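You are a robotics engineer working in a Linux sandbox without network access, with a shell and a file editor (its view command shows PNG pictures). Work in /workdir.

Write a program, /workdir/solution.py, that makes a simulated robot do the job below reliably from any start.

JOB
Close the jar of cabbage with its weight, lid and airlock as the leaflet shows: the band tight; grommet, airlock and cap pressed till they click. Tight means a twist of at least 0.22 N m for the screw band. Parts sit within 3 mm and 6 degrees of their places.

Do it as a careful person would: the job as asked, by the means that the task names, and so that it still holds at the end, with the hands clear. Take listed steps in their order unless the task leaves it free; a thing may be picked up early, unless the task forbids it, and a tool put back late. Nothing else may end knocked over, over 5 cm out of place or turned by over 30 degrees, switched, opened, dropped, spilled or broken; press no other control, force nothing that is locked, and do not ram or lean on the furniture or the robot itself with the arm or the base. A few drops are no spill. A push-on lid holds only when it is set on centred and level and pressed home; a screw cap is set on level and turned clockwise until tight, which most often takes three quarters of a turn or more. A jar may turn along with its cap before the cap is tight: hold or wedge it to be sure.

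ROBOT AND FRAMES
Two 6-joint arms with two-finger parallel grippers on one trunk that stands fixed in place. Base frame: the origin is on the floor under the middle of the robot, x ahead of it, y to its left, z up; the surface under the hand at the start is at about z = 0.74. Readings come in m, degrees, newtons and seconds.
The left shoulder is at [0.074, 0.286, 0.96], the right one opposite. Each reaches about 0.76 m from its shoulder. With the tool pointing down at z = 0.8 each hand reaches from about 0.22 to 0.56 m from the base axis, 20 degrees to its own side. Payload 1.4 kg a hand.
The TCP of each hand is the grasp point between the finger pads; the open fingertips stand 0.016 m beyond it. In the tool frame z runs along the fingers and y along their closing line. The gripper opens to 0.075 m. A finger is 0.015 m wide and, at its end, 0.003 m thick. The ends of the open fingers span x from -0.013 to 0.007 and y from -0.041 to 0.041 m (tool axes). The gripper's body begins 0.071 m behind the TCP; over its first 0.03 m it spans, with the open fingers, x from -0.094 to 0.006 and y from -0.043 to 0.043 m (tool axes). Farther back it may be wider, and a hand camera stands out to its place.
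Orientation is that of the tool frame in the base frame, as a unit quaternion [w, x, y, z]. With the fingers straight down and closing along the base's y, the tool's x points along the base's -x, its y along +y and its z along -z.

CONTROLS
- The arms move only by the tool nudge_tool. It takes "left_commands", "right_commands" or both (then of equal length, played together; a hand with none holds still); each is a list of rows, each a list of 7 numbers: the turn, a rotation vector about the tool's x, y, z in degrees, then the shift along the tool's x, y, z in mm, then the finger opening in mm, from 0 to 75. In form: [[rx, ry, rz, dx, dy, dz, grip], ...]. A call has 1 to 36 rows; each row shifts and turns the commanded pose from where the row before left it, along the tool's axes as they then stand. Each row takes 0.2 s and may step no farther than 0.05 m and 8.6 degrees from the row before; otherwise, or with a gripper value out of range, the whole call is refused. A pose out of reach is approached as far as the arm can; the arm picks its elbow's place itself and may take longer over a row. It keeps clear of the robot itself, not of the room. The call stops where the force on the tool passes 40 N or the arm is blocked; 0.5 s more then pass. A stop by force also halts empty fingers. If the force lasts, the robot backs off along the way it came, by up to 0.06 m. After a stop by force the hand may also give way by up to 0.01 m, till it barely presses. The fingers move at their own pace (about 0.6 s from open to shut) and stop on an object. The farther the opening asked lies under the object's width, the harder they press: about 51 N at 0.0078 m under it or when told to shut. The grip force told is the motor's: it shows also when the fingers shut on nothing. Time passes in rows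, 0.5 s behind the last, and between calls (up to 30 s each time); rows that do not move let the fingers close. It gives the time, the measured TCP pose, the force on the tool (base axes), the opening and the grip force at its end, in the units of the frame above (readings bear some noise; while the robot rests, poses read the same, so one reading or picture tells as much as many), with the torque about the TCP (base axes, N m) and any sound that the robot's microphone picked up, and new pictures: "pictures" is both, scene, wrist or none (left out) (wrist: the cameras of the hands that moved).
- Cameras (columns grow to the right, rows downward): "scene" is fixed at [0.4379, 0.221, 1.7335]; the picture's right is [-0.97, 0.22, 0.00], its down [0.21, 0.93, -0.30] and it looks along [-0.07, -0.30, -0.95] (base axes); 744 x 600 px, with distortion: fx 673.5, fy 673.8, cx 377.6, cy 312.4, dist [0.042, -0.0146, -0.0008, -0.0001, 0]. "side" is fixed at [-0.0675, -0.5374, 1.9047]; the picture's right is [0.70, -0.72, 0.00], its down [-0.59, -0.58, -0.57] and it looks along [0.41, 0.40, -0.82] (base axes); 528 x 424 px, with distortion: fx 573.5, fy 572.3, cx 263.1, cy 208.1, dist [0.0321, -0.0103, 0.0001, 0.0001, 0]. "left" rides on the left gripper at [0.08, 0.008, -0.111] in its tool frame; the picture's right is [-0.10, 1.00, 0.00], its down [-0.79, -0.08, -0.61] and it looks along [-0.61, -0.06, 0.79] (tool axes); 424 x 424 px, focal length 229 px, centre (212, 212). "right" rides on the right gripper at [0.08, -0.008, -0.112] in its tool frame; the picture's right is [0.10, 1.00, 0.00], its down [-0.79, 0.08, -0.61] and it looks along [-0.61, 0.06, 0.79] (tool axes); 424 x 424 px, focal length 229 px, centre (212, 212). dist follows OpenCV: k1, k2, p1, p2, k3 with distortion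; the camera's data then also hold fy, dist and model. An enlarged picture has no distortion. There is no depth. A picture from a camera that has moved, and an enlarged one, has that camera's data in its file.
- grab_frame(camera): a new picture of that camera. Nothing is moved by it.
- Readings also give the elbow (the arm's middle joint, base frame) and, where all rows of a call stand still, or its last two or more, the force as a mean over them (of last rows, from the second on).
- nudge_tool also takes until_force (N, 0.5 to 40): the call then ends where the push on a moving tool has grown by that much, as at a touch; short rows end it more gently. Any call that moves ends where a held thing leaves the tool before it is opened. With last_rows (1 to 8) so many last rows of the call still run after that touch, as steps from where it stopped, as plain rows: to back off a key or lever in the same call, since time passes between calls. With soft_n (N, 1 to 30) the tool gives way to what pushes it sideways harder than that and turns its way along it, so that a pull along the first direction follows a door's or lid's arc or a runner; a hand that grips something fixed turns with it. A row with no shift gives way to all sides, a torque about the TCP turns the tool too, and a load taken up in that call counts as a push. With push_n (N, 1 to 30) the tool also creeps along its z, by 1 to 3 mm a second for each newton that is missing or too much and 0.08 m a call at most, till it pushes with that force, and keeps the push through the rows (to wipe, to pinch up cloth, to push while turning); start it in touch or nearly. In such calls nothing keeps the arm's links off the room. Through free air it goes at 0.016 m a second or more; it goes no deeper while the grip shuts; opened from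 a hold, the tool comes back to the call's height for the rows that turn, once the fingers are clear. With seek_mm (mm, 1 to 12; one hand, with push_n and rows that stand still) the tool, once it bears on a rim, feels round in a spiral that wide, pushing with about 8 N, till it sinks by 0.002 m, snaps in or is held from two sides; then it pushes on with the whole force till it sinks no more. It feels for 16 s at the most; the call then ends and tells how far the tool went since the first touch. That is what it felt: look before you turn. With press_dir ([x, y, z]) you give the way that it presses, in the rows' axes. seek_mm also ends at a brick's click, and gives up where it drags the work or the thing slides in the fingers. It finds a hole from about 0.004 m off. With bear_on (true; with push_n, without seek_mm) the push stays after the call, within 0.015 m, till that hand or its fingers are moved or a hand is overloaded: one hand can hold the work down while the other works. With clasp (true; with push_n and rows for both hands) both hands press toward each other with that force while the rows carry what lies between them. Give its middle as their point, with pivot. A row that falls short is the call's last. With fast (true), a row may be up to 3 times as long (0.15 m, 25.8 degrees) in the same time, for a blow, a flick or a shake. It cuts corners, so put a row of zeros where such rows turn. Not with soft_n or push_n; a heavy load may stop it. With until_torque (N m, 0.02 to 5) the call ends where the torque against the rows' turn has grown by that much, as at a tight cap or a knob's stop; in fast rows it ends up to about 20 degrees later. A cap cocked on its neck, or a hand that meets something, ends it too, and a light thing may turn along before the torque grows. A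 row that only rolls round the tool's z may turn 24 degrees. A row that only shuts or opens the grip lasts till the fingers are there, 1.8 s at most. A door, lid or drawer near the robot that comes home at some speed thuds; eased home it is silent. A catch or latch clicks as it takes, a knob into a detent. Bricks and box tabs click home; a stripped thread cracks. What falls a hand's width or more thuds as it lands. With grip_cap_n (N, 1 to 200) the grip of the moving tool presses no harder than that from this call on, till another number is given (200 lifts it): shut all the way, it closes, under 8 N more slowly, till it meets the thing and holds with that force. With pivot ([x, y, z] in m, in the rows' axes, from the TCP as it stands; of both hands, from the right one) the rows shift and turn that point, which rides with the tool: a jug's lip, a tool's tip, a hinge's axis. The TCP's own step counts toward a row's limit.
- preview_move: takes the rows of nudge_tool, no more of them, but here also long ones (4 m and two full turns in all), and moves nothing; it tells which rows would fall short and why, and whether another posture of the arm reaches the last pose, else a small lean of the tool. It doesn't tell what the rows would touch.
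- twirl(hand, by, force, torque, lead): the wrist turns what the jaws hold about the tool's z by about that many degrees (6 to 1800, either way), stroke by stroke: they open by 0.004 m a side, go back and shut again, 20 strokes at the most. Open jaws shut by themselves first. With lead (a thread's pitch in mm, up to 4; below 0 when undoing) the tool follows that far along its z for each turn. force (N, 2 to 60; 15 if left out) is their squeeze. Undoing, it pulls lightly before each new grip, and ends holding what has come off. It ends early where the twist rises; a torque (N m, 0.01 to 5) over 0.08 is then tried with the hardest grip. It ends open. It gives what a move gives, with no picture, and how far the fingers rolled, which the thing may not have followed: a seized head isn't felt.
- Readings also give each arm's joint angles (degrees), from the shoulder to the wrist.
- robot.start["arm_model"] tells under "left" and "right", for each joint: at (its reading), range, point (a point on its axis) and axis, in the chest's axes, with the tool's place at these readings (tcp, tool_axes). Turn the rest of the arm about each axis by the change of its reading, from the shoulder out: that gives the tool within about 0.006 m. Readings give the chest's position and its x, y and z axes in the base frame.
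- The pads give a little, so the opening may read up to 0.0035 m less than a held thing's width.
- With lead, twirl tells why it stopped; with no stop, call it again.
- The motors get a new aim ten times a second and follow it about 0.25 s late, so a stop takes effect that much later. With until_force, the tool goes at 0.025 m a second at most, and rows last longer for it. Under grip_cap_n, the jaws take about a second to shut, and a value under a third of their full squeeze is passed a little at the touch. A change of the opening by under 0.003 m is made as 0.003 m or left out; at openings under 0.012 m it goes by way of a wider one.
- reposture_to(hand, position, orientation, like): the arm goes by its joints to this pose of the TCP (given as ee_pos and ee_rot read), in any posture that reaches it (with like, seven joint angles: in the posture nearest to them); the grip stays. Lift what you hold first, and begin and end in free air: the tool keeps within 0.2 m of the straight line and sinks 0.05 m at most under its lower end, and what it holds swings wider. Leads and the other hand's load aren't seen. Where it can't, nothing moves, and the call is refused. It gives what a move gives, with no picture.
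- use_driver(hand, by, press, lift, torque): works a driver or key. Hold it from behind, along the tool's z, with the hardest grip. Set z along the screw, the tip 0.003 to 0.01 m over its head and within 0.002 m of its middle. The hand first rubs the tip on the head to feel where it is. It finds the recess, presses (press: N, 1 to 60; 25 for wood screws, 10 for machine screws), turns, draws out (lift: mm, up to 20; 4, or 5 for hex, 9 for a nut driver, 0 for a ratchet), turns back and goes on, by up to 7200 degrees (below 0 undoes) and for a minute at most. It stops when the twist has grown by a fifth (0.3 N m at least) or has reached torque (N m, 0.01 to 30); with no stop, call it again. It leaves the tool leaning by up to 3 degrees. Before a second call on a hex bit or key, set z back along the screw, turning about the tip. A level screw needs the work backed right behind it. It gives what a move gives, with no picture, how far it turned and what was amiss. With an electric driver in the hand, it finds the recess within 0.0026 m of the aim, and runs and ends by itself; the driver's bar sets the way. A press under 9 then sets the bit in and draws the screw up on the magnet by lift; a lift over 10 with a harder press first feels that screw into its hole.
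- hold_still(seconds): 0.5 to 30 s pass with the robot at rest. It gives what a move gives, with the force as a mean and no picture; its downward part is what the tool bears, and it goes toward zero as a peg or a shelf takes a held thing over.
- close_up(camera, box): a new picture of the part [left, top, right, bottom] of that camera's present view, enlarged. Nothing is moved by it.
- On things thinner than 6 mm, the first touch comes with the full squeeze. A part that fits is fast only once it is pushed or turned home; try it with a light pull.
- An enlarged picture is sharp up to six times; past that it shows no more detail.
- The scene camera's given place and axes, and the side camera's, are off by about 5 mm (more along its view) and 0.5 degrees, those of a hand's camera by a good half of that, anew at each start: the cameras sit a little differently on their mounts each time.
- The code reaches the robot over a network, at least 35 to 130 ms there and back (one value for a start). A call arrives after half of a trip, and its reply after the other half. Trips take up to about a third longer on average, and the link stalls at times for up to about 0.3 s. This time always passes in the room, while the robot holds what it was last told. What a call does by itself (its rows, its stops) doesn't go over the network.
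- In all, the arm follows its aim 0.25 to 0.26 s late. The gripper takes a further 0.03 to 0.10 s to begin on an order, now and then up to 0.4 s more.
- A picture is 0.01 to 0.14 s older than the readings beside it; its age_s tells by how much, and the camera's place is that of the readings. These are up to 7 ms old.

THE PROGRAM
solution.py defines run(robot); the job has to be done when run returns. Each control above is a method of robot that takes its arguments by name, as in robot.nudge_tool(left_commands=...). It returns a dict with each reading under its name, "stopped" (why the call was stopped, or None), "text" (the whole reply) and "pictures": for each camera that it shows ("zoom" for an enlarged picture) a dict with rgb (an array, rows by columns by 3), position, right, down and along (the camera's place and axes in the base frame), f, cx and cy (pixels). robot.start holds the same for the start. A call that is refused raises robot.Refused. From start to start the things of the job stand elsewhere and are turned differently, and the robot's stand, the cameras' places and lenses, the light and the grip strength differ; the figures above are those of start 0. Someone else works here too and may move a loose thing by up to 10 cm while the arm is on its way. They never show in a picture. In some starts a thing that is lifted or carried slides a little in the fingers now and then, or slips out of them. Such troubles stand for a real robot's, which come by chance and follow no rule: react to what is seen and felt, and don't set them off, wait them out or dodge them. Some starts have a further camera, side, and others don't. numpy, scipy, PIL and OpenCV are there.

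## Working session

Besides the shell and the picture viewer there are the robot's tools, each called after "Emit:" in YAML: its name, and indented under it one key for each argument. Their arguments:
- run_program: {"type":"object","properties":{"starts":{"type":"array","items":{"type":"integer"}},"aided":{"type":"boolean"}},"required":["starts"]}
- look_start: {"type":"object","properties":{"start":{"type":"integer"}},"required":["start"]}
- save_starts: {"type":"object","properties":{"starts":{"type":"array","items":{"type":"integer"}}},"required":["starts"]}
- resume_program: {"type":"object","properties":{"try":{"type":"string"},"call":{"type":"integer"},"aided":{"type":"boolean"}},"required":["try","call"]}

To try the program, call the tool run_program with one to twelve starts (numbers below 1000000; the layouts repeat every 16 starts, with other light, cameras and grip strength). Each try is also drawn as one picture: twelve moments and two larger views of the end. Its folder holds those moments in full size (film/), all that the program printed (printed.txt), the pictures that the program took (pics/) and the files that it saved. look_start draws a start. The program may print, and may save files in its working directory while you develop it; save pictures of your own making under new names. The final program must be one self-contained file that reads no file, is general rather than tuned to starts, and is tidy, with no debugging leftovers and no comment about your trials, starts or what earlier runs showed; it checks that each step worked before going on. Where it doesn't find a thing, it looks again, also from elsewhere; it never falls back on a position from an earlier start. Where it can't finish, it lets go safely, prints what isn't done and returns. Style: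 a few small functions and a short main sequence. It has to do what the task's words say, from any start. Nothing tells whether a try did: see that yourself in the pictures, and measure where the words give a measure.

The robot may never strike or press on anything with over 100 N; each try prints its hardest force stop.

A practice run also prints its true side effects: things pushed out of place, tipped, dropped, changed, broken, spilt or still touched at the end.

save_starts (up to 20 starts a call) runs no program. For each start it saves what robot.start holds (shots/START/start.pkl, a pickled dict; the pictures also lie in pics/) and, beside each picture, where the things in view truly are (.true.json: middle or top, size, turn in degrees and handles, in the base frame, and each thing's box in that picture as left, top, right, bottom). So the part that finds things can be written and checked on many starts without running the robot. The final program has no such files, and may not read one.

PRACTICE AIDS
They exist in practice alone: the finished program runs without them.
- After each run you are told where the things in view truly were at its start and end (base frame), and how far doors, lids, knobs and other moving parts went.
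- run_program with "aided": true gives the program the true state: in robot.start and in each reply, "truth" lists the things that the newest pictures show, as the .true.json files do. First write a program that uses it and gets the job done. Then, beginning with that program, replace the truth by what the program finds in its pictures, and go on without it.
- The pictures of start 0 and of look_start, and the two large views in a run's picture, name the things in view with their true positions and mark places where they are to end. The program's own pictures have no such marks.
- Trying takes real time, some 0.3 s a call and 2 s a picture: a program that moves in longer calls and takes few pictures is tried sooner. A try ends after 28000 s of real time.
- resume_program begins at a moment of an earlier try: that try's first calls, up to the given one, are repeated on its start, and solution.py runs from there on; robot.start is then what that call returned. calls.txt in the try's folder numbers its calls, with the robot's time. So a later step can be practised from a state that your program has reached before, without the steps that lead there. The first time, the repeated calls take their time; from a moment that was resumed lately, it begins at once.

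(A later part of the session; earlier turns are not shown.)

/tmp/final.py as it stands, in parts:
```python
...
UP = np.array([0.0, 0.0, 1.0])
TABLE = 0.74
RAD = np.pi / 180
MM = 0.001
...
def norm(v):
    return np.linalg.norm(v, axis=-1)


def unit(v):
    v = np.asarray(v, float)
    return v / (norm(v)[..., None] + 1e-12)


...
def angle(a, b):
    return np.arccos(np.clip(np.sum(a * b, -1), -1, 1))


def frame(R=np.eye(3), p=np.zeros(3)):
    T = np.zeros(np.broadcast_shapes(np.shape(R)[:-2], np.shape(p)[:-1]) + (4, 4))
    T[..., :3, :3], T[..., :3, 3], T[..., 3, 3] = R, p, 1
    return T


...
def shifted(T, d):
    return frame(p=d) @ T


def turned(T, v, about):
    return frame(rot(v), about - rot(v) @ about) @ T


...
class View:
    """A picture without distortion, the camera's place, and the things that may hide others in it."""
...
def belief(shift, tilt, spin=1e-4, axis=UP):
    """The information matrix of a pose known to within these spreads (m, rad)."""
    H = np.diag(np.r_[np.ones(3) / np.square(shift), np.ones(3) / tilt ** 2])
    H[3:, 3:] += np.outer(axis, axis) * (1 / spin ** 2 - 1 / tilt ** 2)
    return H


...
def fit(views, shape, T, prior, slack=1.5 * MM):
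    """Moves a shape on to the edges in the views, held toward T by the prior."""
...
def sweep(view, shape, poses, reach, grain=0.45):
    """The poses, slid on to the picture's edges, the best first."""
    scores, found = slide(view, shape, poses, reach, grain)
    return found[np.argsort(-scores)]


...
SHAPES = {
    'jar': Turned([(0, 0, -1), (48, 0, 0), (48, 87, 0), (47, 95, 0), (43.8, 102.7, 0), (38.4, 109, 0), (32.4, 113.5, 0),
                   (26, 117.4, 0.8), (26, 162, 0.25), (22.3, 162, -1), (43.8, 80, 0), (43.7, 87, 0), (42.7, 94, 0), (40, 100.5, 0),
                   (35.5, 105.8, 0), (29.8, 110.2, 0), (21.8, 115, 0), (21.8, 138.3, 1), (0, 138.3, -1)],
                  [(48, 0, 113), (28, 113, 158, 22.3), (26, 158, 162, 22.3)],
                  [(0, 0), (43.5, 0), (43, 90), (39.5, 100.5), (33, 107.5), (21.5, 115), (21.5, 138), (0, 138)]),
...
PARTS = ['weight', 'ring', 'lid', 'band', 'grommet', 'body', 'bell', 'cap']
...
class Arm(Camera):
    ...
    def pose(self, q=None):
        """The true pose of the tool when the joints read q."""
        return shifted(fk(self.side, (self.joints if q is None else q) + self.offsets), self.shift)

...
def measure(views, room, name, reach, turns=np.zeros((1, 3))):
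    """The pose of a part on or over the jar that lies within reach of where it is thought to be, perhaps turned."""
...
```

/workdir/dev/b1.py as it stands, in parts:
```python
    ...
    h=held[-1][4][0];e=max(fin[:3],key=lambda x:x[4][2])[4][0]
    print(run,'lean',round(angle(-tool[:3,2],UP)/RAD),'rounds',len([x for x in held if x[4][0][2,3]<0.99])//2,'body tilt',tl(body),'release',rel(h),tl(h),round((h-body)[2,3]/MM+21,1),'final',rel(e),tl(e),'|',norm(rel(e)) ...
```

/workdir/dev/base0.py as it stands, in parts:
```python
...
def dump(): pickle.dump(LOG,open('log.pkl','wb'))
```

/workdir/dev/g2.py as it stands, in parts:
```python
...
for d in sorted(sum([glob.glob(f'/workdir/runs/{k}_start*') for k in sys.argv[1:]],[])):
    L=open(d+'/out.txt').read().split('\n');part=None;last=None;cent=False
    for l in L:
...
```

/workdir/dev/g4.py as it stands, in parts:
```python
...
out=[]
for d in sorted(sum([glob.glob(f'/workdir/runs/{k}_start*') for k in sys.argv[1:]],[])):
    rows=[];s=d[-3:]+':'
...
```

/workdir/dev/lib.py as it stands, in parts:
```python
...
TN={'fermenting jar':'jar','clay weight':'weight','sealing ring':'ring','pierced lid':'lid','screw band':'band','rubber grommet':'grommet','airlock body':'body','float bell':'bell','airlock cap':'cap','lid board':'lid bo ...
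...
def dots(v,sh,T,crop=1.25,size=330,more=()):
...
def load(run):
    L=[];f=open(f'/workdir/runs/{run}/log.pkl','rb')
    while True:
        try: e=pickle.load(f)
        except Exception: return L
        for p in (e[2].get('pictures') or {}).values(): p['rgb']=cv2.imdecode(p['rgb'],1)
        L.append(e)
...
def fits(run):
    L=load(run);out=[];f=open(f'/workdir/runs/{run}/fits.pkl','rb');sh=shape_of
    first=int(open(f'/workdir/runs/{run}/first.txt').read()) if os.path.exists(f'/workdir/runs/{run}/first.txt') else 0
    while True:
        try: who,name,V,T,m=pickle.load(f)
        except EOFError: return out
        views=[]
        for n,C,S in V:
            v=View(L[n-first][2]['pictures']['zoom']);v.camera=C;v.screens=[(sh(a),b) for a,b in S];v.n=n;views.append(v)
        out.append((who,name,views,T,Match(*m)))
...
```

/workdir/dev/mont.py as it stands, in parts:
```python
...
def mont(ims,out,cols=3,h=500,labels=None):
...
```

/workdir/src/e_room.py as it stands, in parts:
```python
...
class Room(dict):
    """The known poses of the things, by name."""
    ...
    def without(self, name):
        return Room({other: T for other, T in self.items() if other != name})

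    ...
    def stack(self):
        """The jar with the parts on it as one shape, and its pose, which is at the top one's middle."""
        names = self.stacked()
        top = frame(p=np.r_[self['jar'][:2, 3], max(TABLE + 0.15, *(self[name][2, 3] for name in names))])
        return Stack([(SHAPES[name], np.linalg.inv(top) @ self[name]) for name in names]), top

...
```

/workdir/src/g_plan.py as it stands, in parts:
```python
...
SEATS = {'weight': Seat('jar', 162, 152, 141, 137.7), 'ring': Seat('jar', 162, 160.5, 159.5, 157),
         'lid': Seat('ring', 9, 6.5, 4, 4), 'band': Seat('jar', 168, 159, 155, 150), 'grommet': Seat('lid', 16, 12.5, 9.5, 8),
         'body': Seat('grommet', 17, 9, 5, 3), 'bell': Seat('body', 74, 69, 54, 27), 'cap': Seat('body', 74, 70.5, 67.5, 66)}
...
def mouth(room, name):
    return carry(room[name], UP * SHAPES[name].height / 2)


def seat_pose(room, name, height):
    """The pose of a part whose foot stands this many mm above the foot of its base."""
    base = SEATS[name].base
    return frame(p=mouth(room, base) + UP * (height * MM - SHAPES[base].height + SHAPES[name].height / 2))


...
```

```bash
cd /workdir; cat src/f_arm.py; sed -n 1,110p src/e_room.py
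```

```text
# ---------------------------------------------------------------- moving an arm

Load = namedtuple('Load', 'name pose width opening')  # a held part, its pose in the tool frame, and its grasp
FINGERTIPS = np.array([6, 0, 16]) * MM  # between the fingers' foremost corners
LINK = 0.05  # the radius of the balls that enclose an arm's links


def hand_balls(opening):
    """Balls (x, y, z, radius) in the tool frame that enclose the gripper and its camera, with a margin."""
    balls = []
    for z in (16, 12, 8, 3, -3, -10, -19, -30, -42, -56):
        back, thick = Fingers.section(z)
        balls += [(x, s * (opening / 2 / MM + y), z, (16 - z) / 16) for s in (1, -1) for y in (0, thick)
                  for x in np.linspace(back, 6, 3 + int(-back / 14))]
    balls += [(x, y, -86, 22) for x in (-82, -57, -32, -7) for y in (-32, 0, 32)]
    balls += [(-44, 0, -120, 42), (-44, 0, -160, 42), (20, 0, -128, 16), (55, 0, -125, 16), (92, 0, -122, 26)]
    return np.array(balls) * MM


class Arm(Camera):
    """One arm with its camera: where it is told to be, where it truly is, and what it holds."""

    def __init__(self, robot, side):
        super().__init__(robot, side)
        self.side, self.other, self.clicks, self.mishaps = side, None, 0, []
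        self.note(robot.start)
        self.aim, self.meant, self.grip, self.load = self.joints, self.joints, self.width, None
        self.offsets, self.lead, self.sightings = np.zeros(6), np.zeros(6), []
        self.mount = self.told_mount = np.linalg.inv(fk(side, self.joints)) @ self.told

    def note(self, reply):
        self.reply, self.width = reply, reply[self.side + '_width']
        self.joints = ik(self.side, read_pose(reply, self.side))
        heard = reply.get('heard') or ''
        self.clicks += heard.count('snap') + heard.count('click') - heard.count('pop')

    @property
    def gripping(self):
        return self.reply[self.side + '_grip_force'] > 3 and self.width > MM

    def pose(self, q=None):
        """The true pose of the tool when the joints read q."""
        return shifted(fk(self.side, (self.joints if q is None else q) + self.offsets), self.shift)

    @property
    def goal(self):
        """Where the command means the tool to be."""
        return self.pose(self.meant)

    @property
    def tip(self):
        """The middle of the held part, or else the fingertips."""
        return carry(self.pose(), self.load.pose[:3, 3] if self.load else FINGERTIPS)

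    def solve(self, T):
        return ik(self.side, shifted(T, -self.shift)) - self.offsets

    @property
    def limits(self):
        """The least and the greatest readings at which the joints are within their range, as read and in truth."""
        return LIMITS[:, 0] - np.minimum(self.offsets, 0), LIMITS[:, 1] - np.maximum(self.offsets, 0)

    def leeway(self, q):
        """How far the joints are from their limits and the elbow from being stretched."""
        low, high = self.limits
        return np.minimum(np.minimum(q - low, high - q).min(-1), 0.6 * (q[..., 2] - 32 * RAD))

    def strength(self, q, point):
        """The greatest downward force at a point that the joints keep up without counting as blocked."""
        levers = [np.cross(F[..., :3, :3] @ axis, point - self.shift - F[..., :3, 3])[..., 2]
                  for F, axis in zip(chain(self.side, q + self.offsets), AXES)]
        leads = -np.stack(levers, -1) / STIFFNESS
        spare = np.where(leads > 0, LIMITS[:, 1] - q, q - LIMITS[:, 0])
        return (np.minimum(spare, 0.185) / (np.abs(leads) + 1e-9)).min(-1)

    def misgiving(self, q):
        """How near postures are to those in which a step has just gone wrong."""
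        return sum(np.exp(-norm(q - posture) ** 2 / 0.4) for posture in self.mishaps)

    def links(self, q):
        """Centres of balls that enclose the forearm and the wrist's motors."""
        elbow, wrist, knuckle = chain(self.side, q + self.offsets)[2:5]
        forearm = elbow[..., None, :3, 3] + np.linspace(0, 1, 5)[:, None] * (wrist - elbow)[..., None, :3, 3]
        return np.concatenate([forearm, carry(knuckle, np.outer([0, 0.06], UP))], -2) + self.shift

    def elbow_room(self, room, q):
        return room.gap(self.links(q)).min(-1) - LINK

    def balls(self, q):
        """Centres and radii of balls that enclose the arm, the hand and its load."""
        hand, load, links = hand_balls(self.grip), self.load, self.links(q)
        if load:
            hand = np.r_[hand, np.pad(carry(load.pose, SHAPES[load.name].hull[::2]), ((0, 0), (0, 1)))]
        return np.concatenate([carry(self.pose(q), hand[:, :3]), links], -2), np.r_[hand[:, 3], [LINK] * links.shape[-2]]

    def clearance(self, room, q):
        """The least gap between the arm in the postures q and all around it."""
        centres, radii = self.balls(q)
        theirs, their_radii = self.other.balls(self.other.joints)
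        distance, nearest = cKDTree(theirs).query(centres, distance_upper_bound=0.17)
        return (np.minimum(room.gap(centres), distance - np.r_[their_radii, 0][nearest] - 0.025) - radii).min(-1)

    def play(self, path, pace=30 * MM, **options):
        """Runs the command through these postures, pace a row at most. Tells whether it got to the end."""
        aims = [self.aim]
        for q in path:
            poses = fk(self.side, np.linspace(aims[-1], q, 9))
            step = 8 * np.abs([difference(A, B) for A, B in zip(poses, poses[1:])]).max(0)
            aims += list(np.linspace(aims[-1], q, 2 + int(max(norm(step[:3]) / pace, norm(step[3:]) / min(0.12, 6 * pace))))[1:])
        poses = fk(self.side, np.array(aims))
        steps = np.linalg.inv(poses[:-1]) @ poses[1:]
        rows = np.c_[rotvec(steps[:, :3, :3]) / RAD, steps[:, :3, 3] / MM, np.full(len(steps), np.clip(self.grip / MM, 0, 75))]
        for first in range(0, len(rows), 36):
            self.note(self.robot.nudge_tool(**{self.side + '_commands': rows[first:first + 36].tolist()}, **options))
            if self.reply['stopped'] or any(words in self.reply['text'] for words in ('now the measured one', 'out of reach')):
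                self.mishaps.append(aims[-1])
                self.aim, self.meant, self.lead = self.joints, self.joints, np.zeros(6)
                return False
        self.aim, self.meant = aims[-1], aims[-1] - self.lead
        return True

    def move(self, path, pace=30 * MM, **options):
        if not self.play(path, pace, **options):
            raise Failed(f'the {self.side} arm was stopped: {self.reply["stopped"] or "out of reach"}')

    def glide(self, T, pace=8 * MM):
        """Moves the tool straight to T."""
        path = self.solve(between(self.goal, T, np.linspace(0, 1, 2 + int(norm(difference(T, self.goal)[:3]) / pace))[1:]))
        if norm(difference(T, self.pose(np.clip(path[-1], *self.limits)))[:3]) > 3 * MM:
            raise Failed(f'the {self.side} arm does not reach')
        self.move(np.clip(np.clip(path, *self.limits) + self.lead, *(LIMITS + [RAD, -RAD]).T), 1.5 * pace)

    def settle(self, T, tolerance=0.8 * MM, tries=10, push=np.inf):
        """Brings the tool to T against the joints' friction and sag, unless something pushes it up this hard."""
        self.glide(T)
        for _ in range(tries):
            error = difference(T, self.pose())
            if norm(error * [1, 1, 0.7, 0.03, 0.03, 0.03]) < tolerance or self.reply[self.side + '_force'][2] > push:
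                break
            self.correct(error)
            self.glide(T)

    def correct(self, error):
        """Lets the command lead the goal by this much more, sparing the shoulder, which sticks the most."""
        J, weights = jacobian(self.side, self.joints), np.repeat([1, 0.01], 3)
        step = np.linalg.solve(J.T * weights @ J + np.diag([0, 0.01, 0, 0, 0, 0]) + 1e-5 * np.eye(6), J.T * weights @ error)
        self.lead = np.clip(self.lead + step, -3 * RAD, 3 * RAD)

    def bear(self, poses, force, point, ahead=0.0):
        """Runs the tool through poses, but at its present height less ahead, pressing down at a point by its joints' springs."""
        path = []
        for T in poses:
            T = shifted(T, UP * ((self.pose() - T)[2, 3] - ahead))
            q, wrench = self.solve(T), -force * np.r_[UP, np.cross(point - T[:3, 3], UP)]
            path.append(q + self.lead + jacobian(self.side, q + self.offsets).T @ wrench / STIFFNESS)
        return self.play(path, 12 * MM)

    def relax(self):
        self.play([self.joints + self.lead], 10 * MM)

    def set_grip(self, opening, force=None):
        self.grip = opening
        self.play([self.aim], **({'grip_cap_n': force} if force else {}))

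    def detours(self, q, toward):
        """The posture q, postures above it, behind it and beside it toward another, and a tucked one."""
        T = self.pose(q)
        directions = np.array([UP, -T[:3, 2], unit((self.pose(toward) - T)[:3, 3] * [1, 1, 0])])
        shifts = [(50, 0, 0), (110, 0, 0), (0, 60, 0), (70, 60, 0), (180, 40, 0), (250, 100, 0), (20, 0, 85)]
        ways = self.solve(shifted(T, shifts @ directions * MM))
        return [q, *ways[self.leeway(ways) > 2 * RAD], np.r_[q[0], np.radians([-15, 85, 70, 0, 0])]]

    def route(self, room, goal):
        """The shortest way to a posture that keeps well clear of everything, or None."""
        stops = [self.detours(self.joints, goal), self.detours(goal, self.joints)]
        ends = np.array([self.joints, goal])
        tight = self.clearance(room, ends)

        @cache
        def berth(a, b):
            """The widest berth that a leg keeps, allowing for its ends being near to things."""
            postures = np.linspace(a, b, 2 + int(np.abs(np.subtract(a, b)).max() / (2 * RAD)))
            gaps, away = self.clearance(room, postures), norm(self.pose(postures)[:, None, :3, 3] - self.pose(ends)[:, :3, 3])
            return np.maximum(gaps, ((gaps[:, None] - tight + 0.15 * abs(tight) + MM) / (7 * away + 1e-6)).max(1)).min()

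        ways = sorted(([ends[0], a, b, goal] for a, b in product(*stops)),
                      key=lambda way: norm(np.diff(way, axis=0) * [2, 2, 2, 1, 1, 0.5]).sum())
        for wanted, way in product((0.035, 0.015, 0.005), ways):
            if all(berth(tuple(a), tuple(b)) > wanted for a, b in zip(way, way[1:])):
                return way[1:]

    def travel(self, room, *goals):
        """Goes to the first of these postures to which there is a clear way."""
        way = next(filter(None, (self.route(room, goal) for goal in goals)), None)
        if way is None:
            raise Failed(f'the {self.side} arm has no clear way')
        self.lead = np.zeros(6)
        self.move(np.repeat(way, 2, 0)[:-1])
        if np.abs(self.joints - self.aim).max() > 2 * RAD:
            self.aim = self.joints
            self.move(way[-1:])

    def park(self, room):
        """Gets out of the way and out of the cameras' sight; a load stays over the table."""
        rest = np.radians([25, 5, 95, 70, 0, 0] if self.load else [80, -15, 95, 70, 0, 0]) * [SIDES[self.side], 1, 1, 1, 1, 1]
        if np.abs(self.joints - rest).max() > 3 * RAD:
            self.travel(room, rest)

    def vantages(self, room, point, dips, distances):
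        """Postures from which the hand's camera sees a point, and its lines of sight."""
        az, dip, distance = (v.ravel() for v in np.meshgrid(np.arange(-120, 121, 10) * RAD, np.radians(dips), distances))
        sights = heading(az) * np.cos(dip)[:, None] - UP * np.sin(dip)[:, None]
        R = leaning(az, 68 * RAD - dip)
        q = self.solve(frame(R, point - distance[:, None] * sights - R @ self.mount[:3, 3]))
        good = np.flatnonzero(self.leeway(q) > 5 * RAD)
        good = good[self.clearance(room, q[good]) > 0.02] if len(good) else good
        return q[good], sights[good]

    def place(self, told=None):
        if told is not None:
            self.joints = ik(self.side, told @ np.linalg.inv(self.told_mount))
        return self.pose() @ self.mount

    def screens(self):
        return [(Fingers(arm.width), arm.pose()) for arm in (self, self.other)]

    def find_fingers(self):
        """Corrects the camera's place on the hand by the outline of the fingers."""
        self.set_grip(0.04)
        view = self.look(self.pose()[:3, 3], 0.04)
        T, fingers, view.screens = self.pose(), Fingers(self.width), []
        tried = sweep(view, fingers, [shifted(T, view.R[:, 2] * d * MM) for d in (-6, -3, 0, 3, 6)], 0.01)
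        match = max((fit([view], fingers, S, belief(0.005, 1e-4)) for S in tried), key=lambda m: m.evidence)
        if match.share > 0.4:
            self.mount = shifted(self.mount, (T - match.pose)[:3, 3] @ T[:3, :3])

    def find_itself(self, room):
        """Corrects the arm's pose by the boards that its camera sees from near by."""
        if self.sightings:
            self.calibrate()
        view, count = self.look().favour(COLOURS[BOARDS[0]]), len(self.sightings)
        view.screens += [(SHAPES[name], T) for name, T in room.items() if name in PARTS + ['jar']]
        doubt = 0.07 if not count else 0.03 if count < 3 else 0.01
        for name, T in room.ground().items():
            board, sight = SHAPES[name], T[:3, 3] - view.eye
            if norm(sight) < 0.5 and unit(sight)[2] < -0.4 and view.outline(board, T)[-1] > 0.45:
                turns = [turned(T, UP * a * doubt, T[:3, 3]) for a in np.linspace(-2, 2, 9)]
                tried = sweep(view, board, [shifted(S, view.R[:, 2] * d * doubt) for S in turns for d in (-0.3, 0, 0.3)], doubt)
                prior = belief(0.4 * doubt, 1.5 * doubt, 1.5 * doubt)
                match = max((fit([view], board, S, prior, slack=4 * MM) for S in tried[:3]), key=lambda m: m.evidence)
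                match = fit([view], board, match.pose, prior)
                if match.share > 0.7:
                    self.sightings.append((self.joints, np.linalg.inv(self.pose()) @ match.pose, T))
        if len(self.sightings) > count:
            self.calibrate()
            view.camera = self.place()
            self.gains = self.gains * balance(view, room)

    def calibrate(self):
        """Fits joint offsets and a shift to the sightings, those from postures like the present one counting most."""
        q, seen, true = map(np.array, zip(*self.sightings))
        spread = np.outer(0.4 + norm(q - self.joints), [2 * MM, 2 * MM, 1.2 * MM, 0.004, 0.004, 0.008])

        def misfit(x):
            T = shifted(fk(self.side, q + x[:6]), x[6:]) @ seen
            errors = np.c_[(T - true)[:, :3, 3], rotvec(T[:, :3, :3] @ np.swapaxes(true[:, :3, :3], 1, 2))]
            return np.r_[(errors / spread).ravel(), x / np.r_[np.radians([1.5, 1.5, 1.5, 5, 5, 5]), [0.02] * 3]]

        x = least_squares(misfit, np.r_[self.offsets, self.shift], loss='soft_l1').x
        self.offsets, self.shift = x[:6], x[6:]


# ---------------------------------------------------------------- what stands where

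class Room(dict):
    """The known poses of the things, by name."""

    def gap(self, P):
        """How far points are from the table, the things on it and the robot's stand."""
        gap = np.minimum(P[..., 2] - TABLE, box_gap(P - [0, 0, 0.6], np.array([0.185, 0.45, 0.29])))
        for name, T in self.items():
            near = norm(P - T[:3, 3]) < SHAPES[name].size + 0.07
            gap[near] = np.minimum(gap[near], SHAPES[name].gap(carry(np.linalg.inv(T), P[near])))
        return gap

    def without(self, name):
        return Room({other: T for other, T in self.items() if other != name})

    def ground(self):
        return Room({name: self[name] for name in BOARDS if name in self})

    def fixtures(self):
        """The room without the parts that lie about."""
        return Room({name: T for name, T in self.items() if name not in PARTS or name in self.stacked()})

    def level(self, P):
        """The height of the table or board under points; a board's brink counts as table."""
        level = np.full(P.shape[:-1], TABLE)
        for name, T in self.ground().items():
            level[np.abs(carry(np.linalg.inv(T), P)[..., :2]).max(-1) < SHAPES[name].half[0] - 4 * MM] += Board.height
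        return level

    def stacked(self):
        """The names of the jar and of the parts on it."""
        return [name for name, T in self.items() if name == 'jar' or name in PARTS and T[2, 3] > TABLE + 0.12
                and norm((T - self['jar'])[:2, 3]) < 0.03]

    def stack(self):
        """The jar with the parts on it as one shape, and its pose, which is at the top one's middle."""
        names = self.stacked()
        top = frame(p=np.r_[self['jar'][:2, 3], max(TABLE + 0.15, *(self[name][2, 3] for name in names))])
        return Stack([(SHAPES[name], np.linalg.inv(top) @ self[name]) for name in names]), top

    def props(self, name, T):
        """How many other things a part touches, the table counted in."""
        P = carry(T, SHAPES[name].hull)
        gaps = [SHAPES[other].gap(carry(np.linalg.inv(S), P)) for other, S in self.items() if other != name]
        return sum(gap.min() < 4 * MM for gap in gaps + [P[:, 2] - TABLE])

    def rested(self, name, T, eye):
        """The pose, moved along the line of sight till the thing lies on the table or on a board."""
        shape, down = SHAPES[name], unit(T[:3, 3] - eye)
        if name not in PARTS:
            return shifted(T, down * (TABLE + shape.height / 2 - T[2, 3]) / down[2])
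        hull = shape.hull
        if name in ('grommet', 'body') and T[2, 2] > 0.98 and self.without('lid board').level(T[None, :3, 3]) > TABLE:
            hull = hull[norm(hull[:, :2]) > shape.bulk[0, 0] + MM]
        steps = np.arange(-0.04, 0.04, 0.25 * MM)
        P = carry(T, hull) + steps[:, None, None] * down
        free = (P[..., 2] > self.level(P)).all(1)
        landings = steps[:-1][free[:-1] & ~free[1:]]
        return shifted(T, down * min(landings, key=abs, default=0))


def silhouette(view, X):
    mask = np.zeros(view.rgb.shape[:2], np.uint8)
    return cv2.fillConvexPoly(mask, cv2.convexHull(np.clip(view.pixel(X), -9999, 9999).astype(np.int32)), 1) > 0


def balance(view, room):
    """The gains that make the boards in view look like WOOD."""
    tops = [silhouette(view, carry(room[b], SHAPES[b].hull)) for b in BOARDS if b in room]
    pixels = view.rgb[np.any(tops, 0) & (likeness(view.rgb, COLOURS[BOARDS[0]], 0.08) > 0.3)] if tops else []
    return WOOD / np.median(pixels, 0) if len(pixels) > 300 else np.ones(3)


def plain(view, region, tolerance):
    """How near each pixel is to the commonest colour of a region, in light or shade."""
    return likeness(view.rgb, np.median(view.rgb[region], 0) * np.array([[0.3], [1.1]]), tolerance)


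def spots(view, room, name):
    """Points on the table where the colour of a thing stands out, the likeliest first."""
    shape, far = SHAPES[name], 0.9 if name == 'leaflet' else 0.78
    area = silhouette(view, np.array([[x, y, TABLE] for x in (0.15, far) for y in (-0.6, 0.6)]))
    if not area.any():
        return
    background = plain(view, area, 0.04)
    _, labels, sizes, _ = cv2.connectedComponentsWithStats(cv2.erode(np.uint8(background > 0.4), np.ones((3, 3))))
    large = np.isin(labels, 1 + np.flatnonzero(sizes[1:, 4] > 0.2 * sizes[1:, 4].max(initial=0)))
    if large.any():
        area &= cv2.fillConvexPoly(np.zeros(area.shape, np.uint8), cv2.convexHull(cv2.findNonZero(np.uint8(large))), 1) > 0
    for other, T in room.items():
        covered = silhouette(view, carry(T, SHAPES[other].hull * 1.08))
        if other in BOARDS and name not in BOARDS and covered.any():
            background = np.maximum(background, plain(view, covered, 0.025) * cv2.dilate(np.uint8(covered), np.ones((7, 7))))
        elif other != name:
            area &= ~covered
    width = (0.04 if name == 'jar' else shape.size) * view.scale(np.array([0.45, 0, TABLE]))
    score = area * likeness(view.rgb, COLOURS[name], 0.045 if name in PARTS else 0.07) * (1 - background)
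    if name in PARTS:
        around = cv2.medianBlur(np.uint8(view.rgb.clip(0, 255)), min(int(5 * width) | 1, 255))
        score *= 1 - np.exp(-100 * norm(np.log((view.rgb + 8) / (around + 8.0))) ** 2)
    score = cv2.GaussianBlur(np.float32(score), (0, 0), 0.45 * width)
    while score.max() > 0.06:
        u = np.unravel_index(score.argmax(), score.shape)[::-1]
        yield view.at_height(np.array(u, float), TABLE + (0.018 if name in PARTS else shape.height / 2))
        cv2.circle(score, tuple(map(int, u)), int(1.5 * width), 0, -1)


def attitudes(name):
    """The orientations in which a thing may be found."""
```

```bash
cd /workdir; sed -n 1,22p src/g_plan.py; cat > dev/b5.py <<'E'
exec(open('/workdir/dev/lib.py').read())
def pic(d,n):
    p=json.load(open(f'{d}/pics/{n:03d}_zoom.json'));p['rgb']=cv2.imread(f'{d}/pics/{n:03d}_zoom.png')[...,::-1].copy();return View(p)
def bell(d,ns,xy,cap=True,ims=None):
    room=Room(jar=frame(p=np.r_[xy,TABLE+.081]))
    for k in PARTS[:8 if cap else 7]: room[k]=seat_pose(room,k,SEATS[k].home)
    views=[];sh=[]
    for n in ns:
        v=pic(d,n);stack,T=room.without('bell').stack()
        tried=sweep(v,stack,[shifted(turned(T,t*v.R[:,2],T[:3,3]),unit(T[:3,3]-v.eye)*z) for z in np.linspace(-.04,.04,9) for t in (-.1,-.05,0,.05,.1)],.05,.3)
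        m=max((fit([v],stack,S,belief(.01,.1)) for S in tried[:4]),key=lambda m:m.evidence)
        m=fit([v],stack,m.pose,belief(.01,.1),slack=.8*MM)
        v.camera=T@np.linalg.inv(m.pose)@v.camera;views.append(v);sh.append(round(m.share,2))
    b=measure(views,room,'bell',5*MM)
    if ims is not None: ims+=[dots(v,SHAPES['bell'],b.pose,crop=2.2,size=300,more=[(SHAPES['body'],room['body'])]) for v in views]
    o=(b.pose-room['bell'])[:3,3]/MM
    return f'off {o.round(1)} = {norm(o[:2]):.1f} tilt {angle(b.pose[:3,2],UP)/RAD:.1f} share {b.share:.2f} {sh}'
if __name__=='__main__':
    XY=eval(sys.argv[2]);ims=[]
    for s,xy in XY.items():
        d=f'/workdir/runs/{sys.argv[1]}_start{s}';ns=sorted(int(os.path.basename(f).split('_')[0]) for f in glob.glob(d+'/pics/*_zoom.png'))[-2:]
        print(s,bell(d,ns,xy,True,ims),flush=True)
    mont(ims,'/tmp/m.png',6,300,[s for s in XY for _ in (0,1)])
E
python3 dev/b5.py 055 "{135:(.402,.014),136:(.528,-.033),137:(.405,-.084),138:(.493,.035),139:(.503,.054),140:(.436,-.017),141:(.568,-.127),142:(.488,-.047),143:(.425,-.082),144:(.414,-.057),145:(.504,-.051),146:(.452,-.107)}"
python3 - <<'E'
__name__='x'
exec(open('/workdir/dev/b5.py').read())
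for ns in ((1106,1107),(1161,1162),(1221,1222),(1277,1278)): print(ns,bell('/workdir/runs/055_start146',ns,(.452,-.107),False))
E
```

```text
# ---------------------------------------------------------------- choosing a grasp

# walls that the pads can meet (mm): from which height to which, how far off the axis their middle is, how wide they are,
# and how much is to be said against them
Wall = namedtuple('Wall', 'low high offset width drawback', defaults=[0])
WALLS = {'weight': [Wall(12, 21, 0, 14), Wall(1, 10, 0, 42)],
         'ring': [Wall(5, 9, 22.5, 7), Wall(5, 9, -22.5, 7), Wall(5, 9, 0, 52, 3)],
         'lid': [Wall(7, 16, 0, 25), Wall(5, 7, 0, 52)], 'band': [Wall(0, 20, 0, 60)],
         'grommet': [Wall(8, 17, 0, 21), Wall(2, 8, 0, 14)], 'body': [Wall(20, 74, 0, 34), Wall(2, 13, 0, 9)],
         'bell': [Wall(0, 31, 0, 22)], 'cap': [Wall(0, 12, 0, 41)]}
SQUEEZE = {'weight': 25, 'ring': 15, 'lid': 25, 'band': 25, 'grommet': 15, 'body': 15, 'bell': 10, 'cap': 15}  # N

# what a part sits on, and the heights of its foot above that one's foot (mm):
# at the first touch, from which on it may be let go, at which it is let go, and when home
Seat = namedtuple('Seat', 'base touch entered release home')
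SEATS = {'weight': Seat('jar', 162, 152, 141, 137.7), 'ring': Seat('jar', 162, 160.5, 159.5, 157),
         'lid': Seat('ring', 9, 6.5, 4, 4), 'band': Seat('jar', 168, 159, 155, 150), 'grommet': Seat('lid', 16, 12.5, 9.5, 8),
         'body': Seat('grommet', 17, 9, 5, 3), 'bell': Seat('body', 74, 69, 54, 27), 'cap': Seat('body', 74, 70.5, 67.5, 66)}

Grasps = namedtuple('Grasps', 'poses width opening merit')  # tool poses in a part's frame, by way of holding and by spin
Move = namedtuple('Move', 'value arm width opening pick place')  # place: where the part goes, None for its seat
FAIR = 1.0  # a move of this value is worth no rest on the way
135 off [-0.6  2.7  0.5] = 2.8 tilt 2.5 share 0.67 [np.float64(0.66), np.float64(0.7)]
136 off [ 0.8 -0.1  0.7] = 0.8 tilt 0.8 share 0.72 [np.float64(0.7), np.float64(0.62)]
137 off [-1.   0.2  0.7] = 1.0 tilt 1.1 share 0.70 [np.float64(0.76), np.float64(0.73)]
138 off [-2.1  0.9  0.6] = 2.3 tilt 0.4 share 0.65 [np.float64(0.77), np.float64(0.68)]
139 off [0.8 1.8 0.7] = 1.9 tilt 4.6 share 0.58 [np.float64(0.74), np.float64(0.69)]
140 off [ 0.5 -1.1  0.8] = 1.2 tilt 1.5 share 0.73 [np.float64(0.71), np.float64(0.69)]
141 off [-0.8 -0.9  0.8] = 1.3 tilt 0.8 share 0.62 [np.float64(0.74), np.float64(0.71)]
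142 off [-0.5 -0.6  0.7] = 0.8 tilt 0.3 share 0.60 [np.float64(0.72), np.float64(0.68)]
143 off [0.2 0.  0.8] = 0.2 tilt 1.6 share 0.70 [np.float64(0.76), np.float64(0.72)]
144 off [-1.5  0.4  0.7] = 1.5 tilt 0.5 share 0.74 [np.float64(0.75), np.float64(0.7)]
145 off [ 0.1 -0.1  0.7] = 0.1 tilt 1.2 share 0.62 [np.float64(0.78), np.float64(0.73)]
146 off [-0.3 -3.5  1.8] = 3.5 tilt 0.2 share 0.76 [np.float64(0.76), np.float64(0.68)]
(1106, 1107) off [-1.3  2.   1.5] = 2.4 tilt 3.5 share 0.65 [np.float64(0.64), np.float64(0.55)]
(1161, 1162) off [-2.5  0.8  0.3] = 2.7 tilt 3.5 share 0.68 [np.float64(0.72), np.float64(0.64)]
(1221, 1222) off [ 0.7 -0.7  0.3] = 0.9 tilt 1.2 share 0.67 [np.float64(0.71), np.float64(0.64)]
(1277, 1278) off [ 1.4 -2.8  0.4] = 3.1 tilt 0.9 share 0.72 [np.float64(0.73), np.float64(0.65)]
```

View /tmp/m.png

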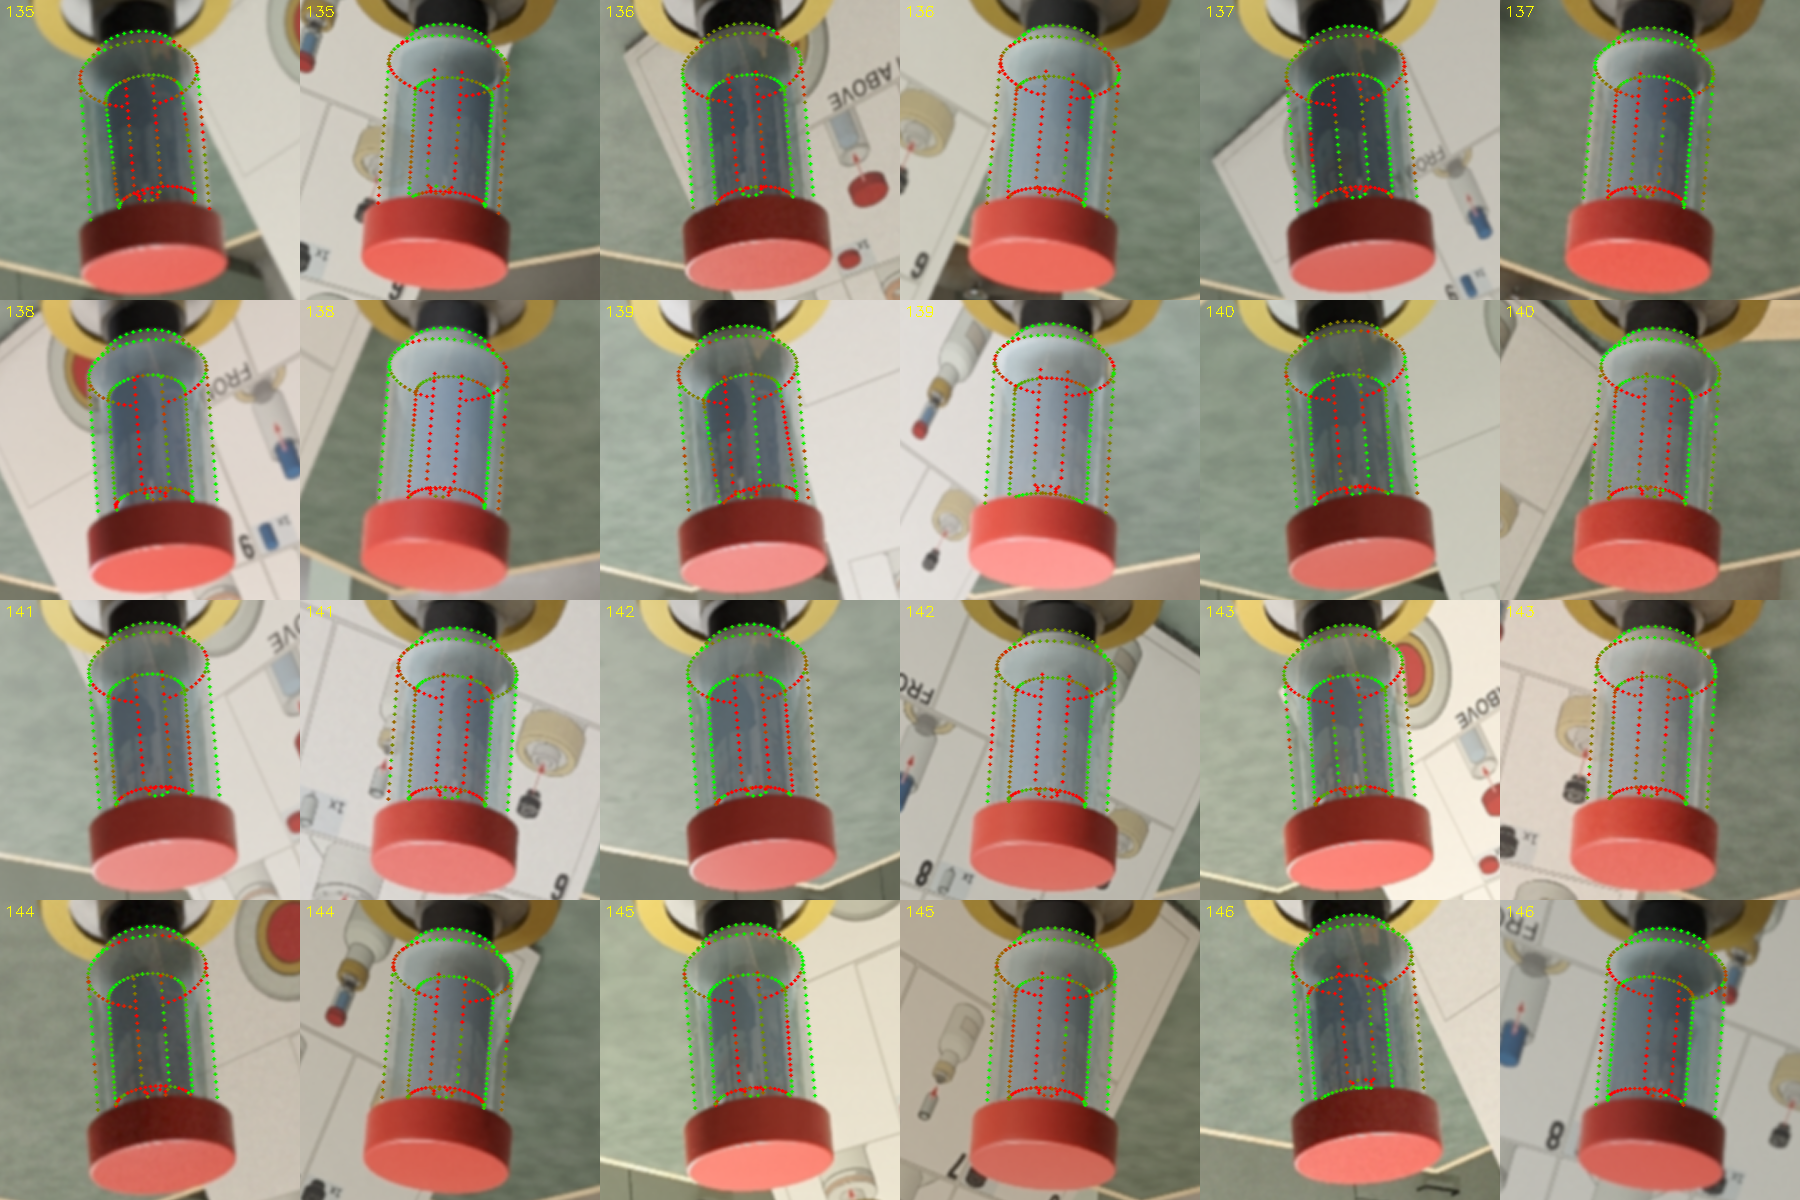

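```bash
cd /workdir; ls runs | awk -F_ '{print $1}' | sort | uniq -c | tail -n 22 | tr '\n' ' '; echo; cat > dev/b6.py <<'E'
exec(open('/workdir/dev/lib.py').read())
import re
D=[]
for d in sorted(sum([glob.glob(f'/workdir/runs/{k}_start*') for k in sys.argv[1:]],[])):
    if not os.path.exists(d+'/out.txt') or not os.path.exists(d+'/fits.pkl'): continue
    t=open(d+'/out.txt').read();ns=[int(n) for n in re.findall(r'\[(\d+)\] INSPECT bell',t)]
    if not ns: continue
    first=int(open(d+'/first.txt').read()) if os.path.exists(d+'/first.txt') else 0
    F=[];f=open(d+'/fits.pkl','rb')
    while True:
        try: F.append(pickle.load(f))
        except EOFError: break
    f=open(d+'/log.pkl','rb');L=[];tr={}
    while True:
        try: e=pickle.load(f)
        except Exception: break
        tr=dict(tr,**{TN[x['name']]:x for x in e[2].get('truth') or [] if x['name'] in TN});L.append((e[2].get('pictures'),tr))
    for n in ns:
        me=[x for x in F if x[1]=='bell' and len(x[2])==2 and x[2][1][0]==n]
        rg=[x for x in F if isinstance(x[1],list) and x[2][0][0]==n]
        if not me or not rg or 'bell' not in L[n-first][1]: continue
        room={k:rg[0][3]@R for k,R in rg[0][1]};tr=L[n-first][1];best=max(me,key=lambda x:x[4][2])
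        D.append(dict(run=os.path.basename(d),n=n,room=room,views=[(L[k-first][0]['zoom'],C,S) for k,C,S in best[2]],old=best[4][0],true=(np.subtract(tr['bell']['centre'],tr['body']['centre'])*1000),tilts=(tr['bell']['tilt'],tr['body']['tilt']),
           end=(np.subtract(L[-1][1]['bell']['centre'],L[-1][1]['body']['centre'])*1000)))
        r=Room(room,bell=best[4][0]);x=D[-1]
        print(x['run'],n,'true',x['true'],x['tilts'],'old',((mouth(r,'bell')-mouth(r,'body'))[:2]/MM).round(1),'end',x['end'][:2],'body tilt',round(angle(r['body'][:3,2],UP)/RAD,1))
pickle.dump(D,open('/workdir/dev/bells.pkl','wb'))
E
python3 dev/b6.py 033 04? 05[0-4]; grep -n "def mouth" -A12 src/g_plan.py; grep -n "def seat_pose" -A8 src/g_plan.py
```

```text
      1 034       1 035       1 036       1 037       1 038       1 039       1 040      12 041       1 042       1 043       1 044       1 045       1 046      12 047       1 048       1 049      12 050       1 051       1 052       1 053       2 054      12 055 
033_start80 896 true [-2.  1.  6.] (0, 0) old [-1.9  0.9] end [-2.  1.] body tilt 0.6
033_start82 915 true [2. 0. 6.] (0, 0) old [1.4 0.1] end [2. 0.] body tilt 0.3
033_start84 1014 true [-1.  0.  6.] (0, 0) old [-1.2 -0.5] end [-1.  0.] body tilt 0.5
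033_start85 815 true [ 2. -1.  6.] (3, 0) old [ 3.2 -0.7] end [ 3. -1.] body tilt 0.6
033_start87 895 true [-1. -2.  6.] (1, 0) old [-1.3 -3. ] end [-1. -2.] body tilt 0.7
033_start87 905 true [-1. -2.  6.] (1, 0) old [-1.3 -3.1] end [-1. -2.] body tilt 0.7
033_start87 915 true [-1. -2.  6.] (1, 0) old [-1.3 -3. ] end [-1. -2.] body tilt 0.7
033_start87 925 true [-1. -2.  6.] (1, 0) old [-1.4 -3. ] end [-1. -2.] body tilt 0.7
033_start87 935 true [-1. -2.  6.] (1, 0) old [-1.2 -3.1] end [-1. -2.] body tilt 0.7
033_start87 945 true [-1. -2.  6.] (1, 0) old [-1.3 -3. ] end [-1. -2.] body tilt 0.7
033_start87 955 true [-1. -2.  6.] (1, 0) old [-1.2 -3.1] end [-1. -2.] body tilt 0.7
033_start87 965 true [-1. -2.  6.] (1, 0) old [-1.2 -3.1] end [-1. -2.] body tilt 0.7
033_start93 930 true [2. 0. 6.] (6, 0) old [ 3.5 -1.9] end [2. 0.] body tilt 0.5
033_start94 1069 true [0. 1. 6.] (0, 0) old [0.  0.1] end [0. 1.] body tilt 0.5
033_start95 800 true [0. 2. 6.] (0, 0) old [-0.6  1.5] end [0. 2.] body tilt 0.5
040_start93 934 true [2. 0. 6.] (6, 0) old [ 3.2 -1.2] end [ 1. -1.] body tilt 0.5
040_start93 990 true [ 3. -1.  6.] (1, 0) old [ 2.6 -1.5] end [ 1. -1.] body tilt 0.5
040_start93 1055 true [ 1. -1.  6.] (0, 0) old [ 1.  -1.5] end [ 1. -1.] body tilt 0.5
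040_start93 1110 true [ 1. -1.  6.] (0, 0) old [ 0.8 -1.5] end [ 1. -1.] body tilt 0.5
041_start102 1165 true [1. 2. 6.] (0, 0) old [0.7 1.5] end [2. 3.] body tilt 0.4
041_start103 1002 true [1. 2. 6.] (1, 0) old [0.2 2.1] end [1. 3.] body tilt 0.3
041_start105 873 true [ 3. -1.  6.] (0, 0) old [ 3.8 -0.3] end [ 1. -2.] body tilt 0.6
041_start105 944 true [ 2. -2.  6.] (0, 0) old [ 1.7 -1.2] end [ 1. -2.] body tilt 0.6
041_start106 877 true [ 0. -1.  6.] (0, 0) old [ 0.3 -1.8] end [ 0. -1.] body tilt 0.4
041_start107 826 true [2. 2. 6.] (1, 0) old [2.2 1.8] end [1. 1.] body tilt 0.6
041_start107 875 true [1. 1. 6.] (0, 0) old [0.4 0.3] end [1. 1.] body tilt 0.6
041_start109 808 true [-2.  0.  6.] (0, 0) old [-1.5  0.1] end [-2.  0.] body tilt 0.5
041_start110 972 true [ 1. -2.  6.] (2, 0) old [ 0.7 -2.9] end [ 0. -2.] body tilt 0.7
041_start110 1041 true [ 1. -2.  6.] (1, 0) old [ 1.  -2.9] end [ 0. -2.] body tilt 0.7
041_start110 1097 true [ 1. -2.  6.] (1, 0) old [ 0.6 -3.1] end [ 0. -2.] body tilt 0.7
041_start110 1171 true [ 1. -2.  6.] (0, 0) old [ 0.6 -2. ] end [ 0. -2.] body tilt 0.7
041_start97 996 true [ 1. -3.  6.] (1, 0) old [ 1.1 -2.3] end [ 1. -2.] body tilt 0.6
041_start97 1062 true [ 0. -3.  6.] (1, 0) old [-0.6 -3. ] end [ 1. -2.] body tilt 0.6
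041_start97 1125 true [ 1. -2.  6.] (0, 0) old [ 0.9 -1.7] end [ 1. -2.] body tilt 0.6
041_start98 993 true [-1.  1.  6.] (0, 0) old [-1.1  1.1] end [-1.  1.] body tilt 0.2
047_start111 922 true [ 0. -2.  6.] (0, 0) old [-0.9 -1.7] end [ 0. -2.] body tilt 0.6
047_start112 832 true [-2. -2.  6.] (0, 0) old [-1.5 -1.5] end [-2. -2.] body tilt 0.6
047_start113 1385 true [-3. -3.  6.] (0, 0) old [-2.  -1.9] end [-1. -3.] body tilt 0.7
047_start113 1444 true [-1. -2.  6.] (0, 0) old [-0.7 -1. ] end [-1. -3.] body tilt 0.7
047_start114 977 true [2. 2. 6.] (3, 0) old [2.9 2.1] end [-1.  1.] body tilt 0.3
047_start114 1028 true [-1.  1.  6.] (0, 0) old [-0.6  0.5] end [-1.  1.] body tilt 0.3
047_start115 695 true [ 2. -2.  6.] (1, 0) old [ 2.3 -1.7] end [-1. -1.] body tilt 0.9
047_start115 761 true [-1.  2.  6.] (3, 0) old [-1.7  2.8] end [-1. -1.] body tilt 0.9
047_start115 827 true [-1.  2.  6.] (3, 0) old [-1.6  2.7] end [-1. -1.] body tilt 0.9
047_start115 883 true [-1.  3.  6.] (0, 0) old [-1.4  2. ] end [-1. -1.] body tilt 0.9
047_start115 955 true [-1.  2.  6.] (0, 0) old [-1.2  2.1] end [-1. -1.] body tilt 0.9
047_start115 1040 true [-1.  1.  6.] (0, 0) old [-1.1  1.6] end [-1. -1.] body tilt 0.9
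047_start116 785 true [2. 0. 6.] (0, 0) old [ 2.7 -0.8] end [1. 0.] body tilt 0.4
047_start116 858 true [1. 1. 6.] (0, 0) old [0.8 0.4] end [1. 0.] body tilt 0.4
047_start117 742 true [ 0. -1.  6.] (0, 0) old [-0.4 -0.5] end [ 0. -1.] body tilt 0.6
047_start118 898 true [-1. -3.  6.] (3, 0) old [-1.7 -2.7] end [-1. -2.] body tilt 0.4
047_start118 962 true [-1. -2.  6.] (0, 0) old [-1.  -1.8] end [-1. -2.] body tilt 0.4
047_start119 953 true [0. 2. 6.] (0, 0) old [-0.4  1.2] end [0. 2.] body tilt 0.3
047_start120 800 true [ 0. -1.  6.] (8, 0) old [-1.1 -3.6] end [ 2. -1.] body tilt 0.5
047_start120 839 true [ 2. -1.  6.] (0, 0) old [ 1.9 -1. ] end [ 2. -1.] body tilt 0.5
047_start121 783 true [-1. -2.  6.] (0, 0) old [-2.  -1.4] end [ 0. -1.] body tilt 0.5
047_start121 834 true [ 0. -1.  6.] (0, 0) old [-0.4 -0.5] end [ 0. -1.] body tilt 0.5
047_start122 989 true [183. -90. 176.] (0, 90) old [-1.1 -1.4] end [183. -90.] body tilt 0.4
047_start122 1007 true [183. -90. 176.] (0, 90) old [-0.8 -1.9] end [183. -90.] body tilt 0.4
047_start122 1024 true [183. -90. 176.] (0, 90) old [-0.7 -1.8] end [183. -90.] body tilt 0.4
047_start122 1126 true [183. -90. 176.] (0, 90) old [-0.9 -1.9] end [183. -90.] body tilt 0.4
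047_start122 1144 true [183. -90. 176.] (0, 90) old [-1.  -1.5] end [183. -90.] body tilt 0.4
047_start122 1163 true [183. -90. 176.] (0, 90) old [-0.8 -1.8] end [183. -90.] body tilt 0.4
047_start122 1264 true [183. -90. 176.] (0, 90) old [-1.  -1.7] end [183. -90.] body tilt 0.4
050_start123 728 true [1. 3. 6.] (0, 0) old [1.  2.7] end [0. 0.] body tilt 0.4
050_start123 788 true [1. 3. 6.] (0, 0) old [0.4 2.6] end [0. 0.] body tilt 0.4
050_start123 834 true [0. 0. 6.] (0, 0) old [-0.4 -0. ] end [0. 0.] body tilt 0.4
050_start124 1042 true [-2. -1.  6.] (0, 0) old [-1.5 -2.3] end [-1. -1.] body tilt 0.4
050_start124 1106 true [-1. -1.  6.] (0, 0) old [-1.5 -1.9] end [-1. -1.] body tilt 0.4
050_start124 1164 true [ 0. -1.  6.] (0, 0) old [-0.6 -1.3] end [-1. -1.] body tilt 0.4
050_start125 1156 true [1. 0. 6.] (0, 0) old [ 0.5 -0.2] end [1. 0.] body tilt 0.6
050_start126 1035 true [1. 0. 6.] (0, 0) old [ 1.3 -0.2] end [1. 0.] body tilt 0.5
050_start127 982 true [-2.  1.  6.] (0, 0) old [-1.4  1.2] end [-2.  1.] body tilt 0.7
050_start128 811 true [1. 1. 6.] (0, 0) old [0.3 0.1] end [1. 1.] body tilt 0.8
050_start130 1024 true [-1.  0.  6.] (0, 0) old [-0.6  0.3] end [-1.  0.] body tilt 0.5
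050_start131 856 true [-1.  0.  6.] (0, 0) old [-0.5  0.3] end [-1.  0.] body tilt 0.8
050_start132 858 true [0. 0. 6.] (0, 0) old [-0.4  0.1] end [0. 0.] body tilt 0.4
050_start133 1039 true [2. 1. 6.] (0, 0) old [ 1.9 -0.1] end [2. 1.] body tilt 0.8
050_start134 870 true [ 1. -1.  6.] (0, 0) old [-0.  -0.8] end [ 1. -1.] body tilt 0.5
052_start132 846 true [0. 0. 6.] (0, 0) old [-0.5  0.2] end [0. 0.] body tilt 0.4
053_start129 878 true [ 1. -1.  6.] (0, 0) old [ 0.  -0.2] end [1. 0.] body tilt 0.9
25:def mouth(room, name):
26-    return carry(room[name], UP * SHAPES[name].height / 2)
27-
28-
29-def seat_pose(room, name, height):
30-    """The pose of a part whose foot stands this many mm above the foot of its base."""
31-    base = SEATS[name].base
32-    return frame(p=mouth(room, base) + UP * (height * MM - SHAPES[base].height + SHAPES[name].height / 2))
33-
34-
35-def backed(T, distance):
36-    return shifted(T, -distance * T[..., :3, 2])
37-
29:def seat_pose(room, name, height):
30-    """The pose of a part whose foot stands this many mm above the foot of its base."""
31-    base = SEATS[name].base
32-    return frame(p=mouth(room, base) + UP * (height * MM - SHAPES[base].height + SHAPES[name].height / 2))
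33-
34-
35-def backed(T, distance):
36-    return shifted(T, -distance * T[..., :3, 2])
37-
```

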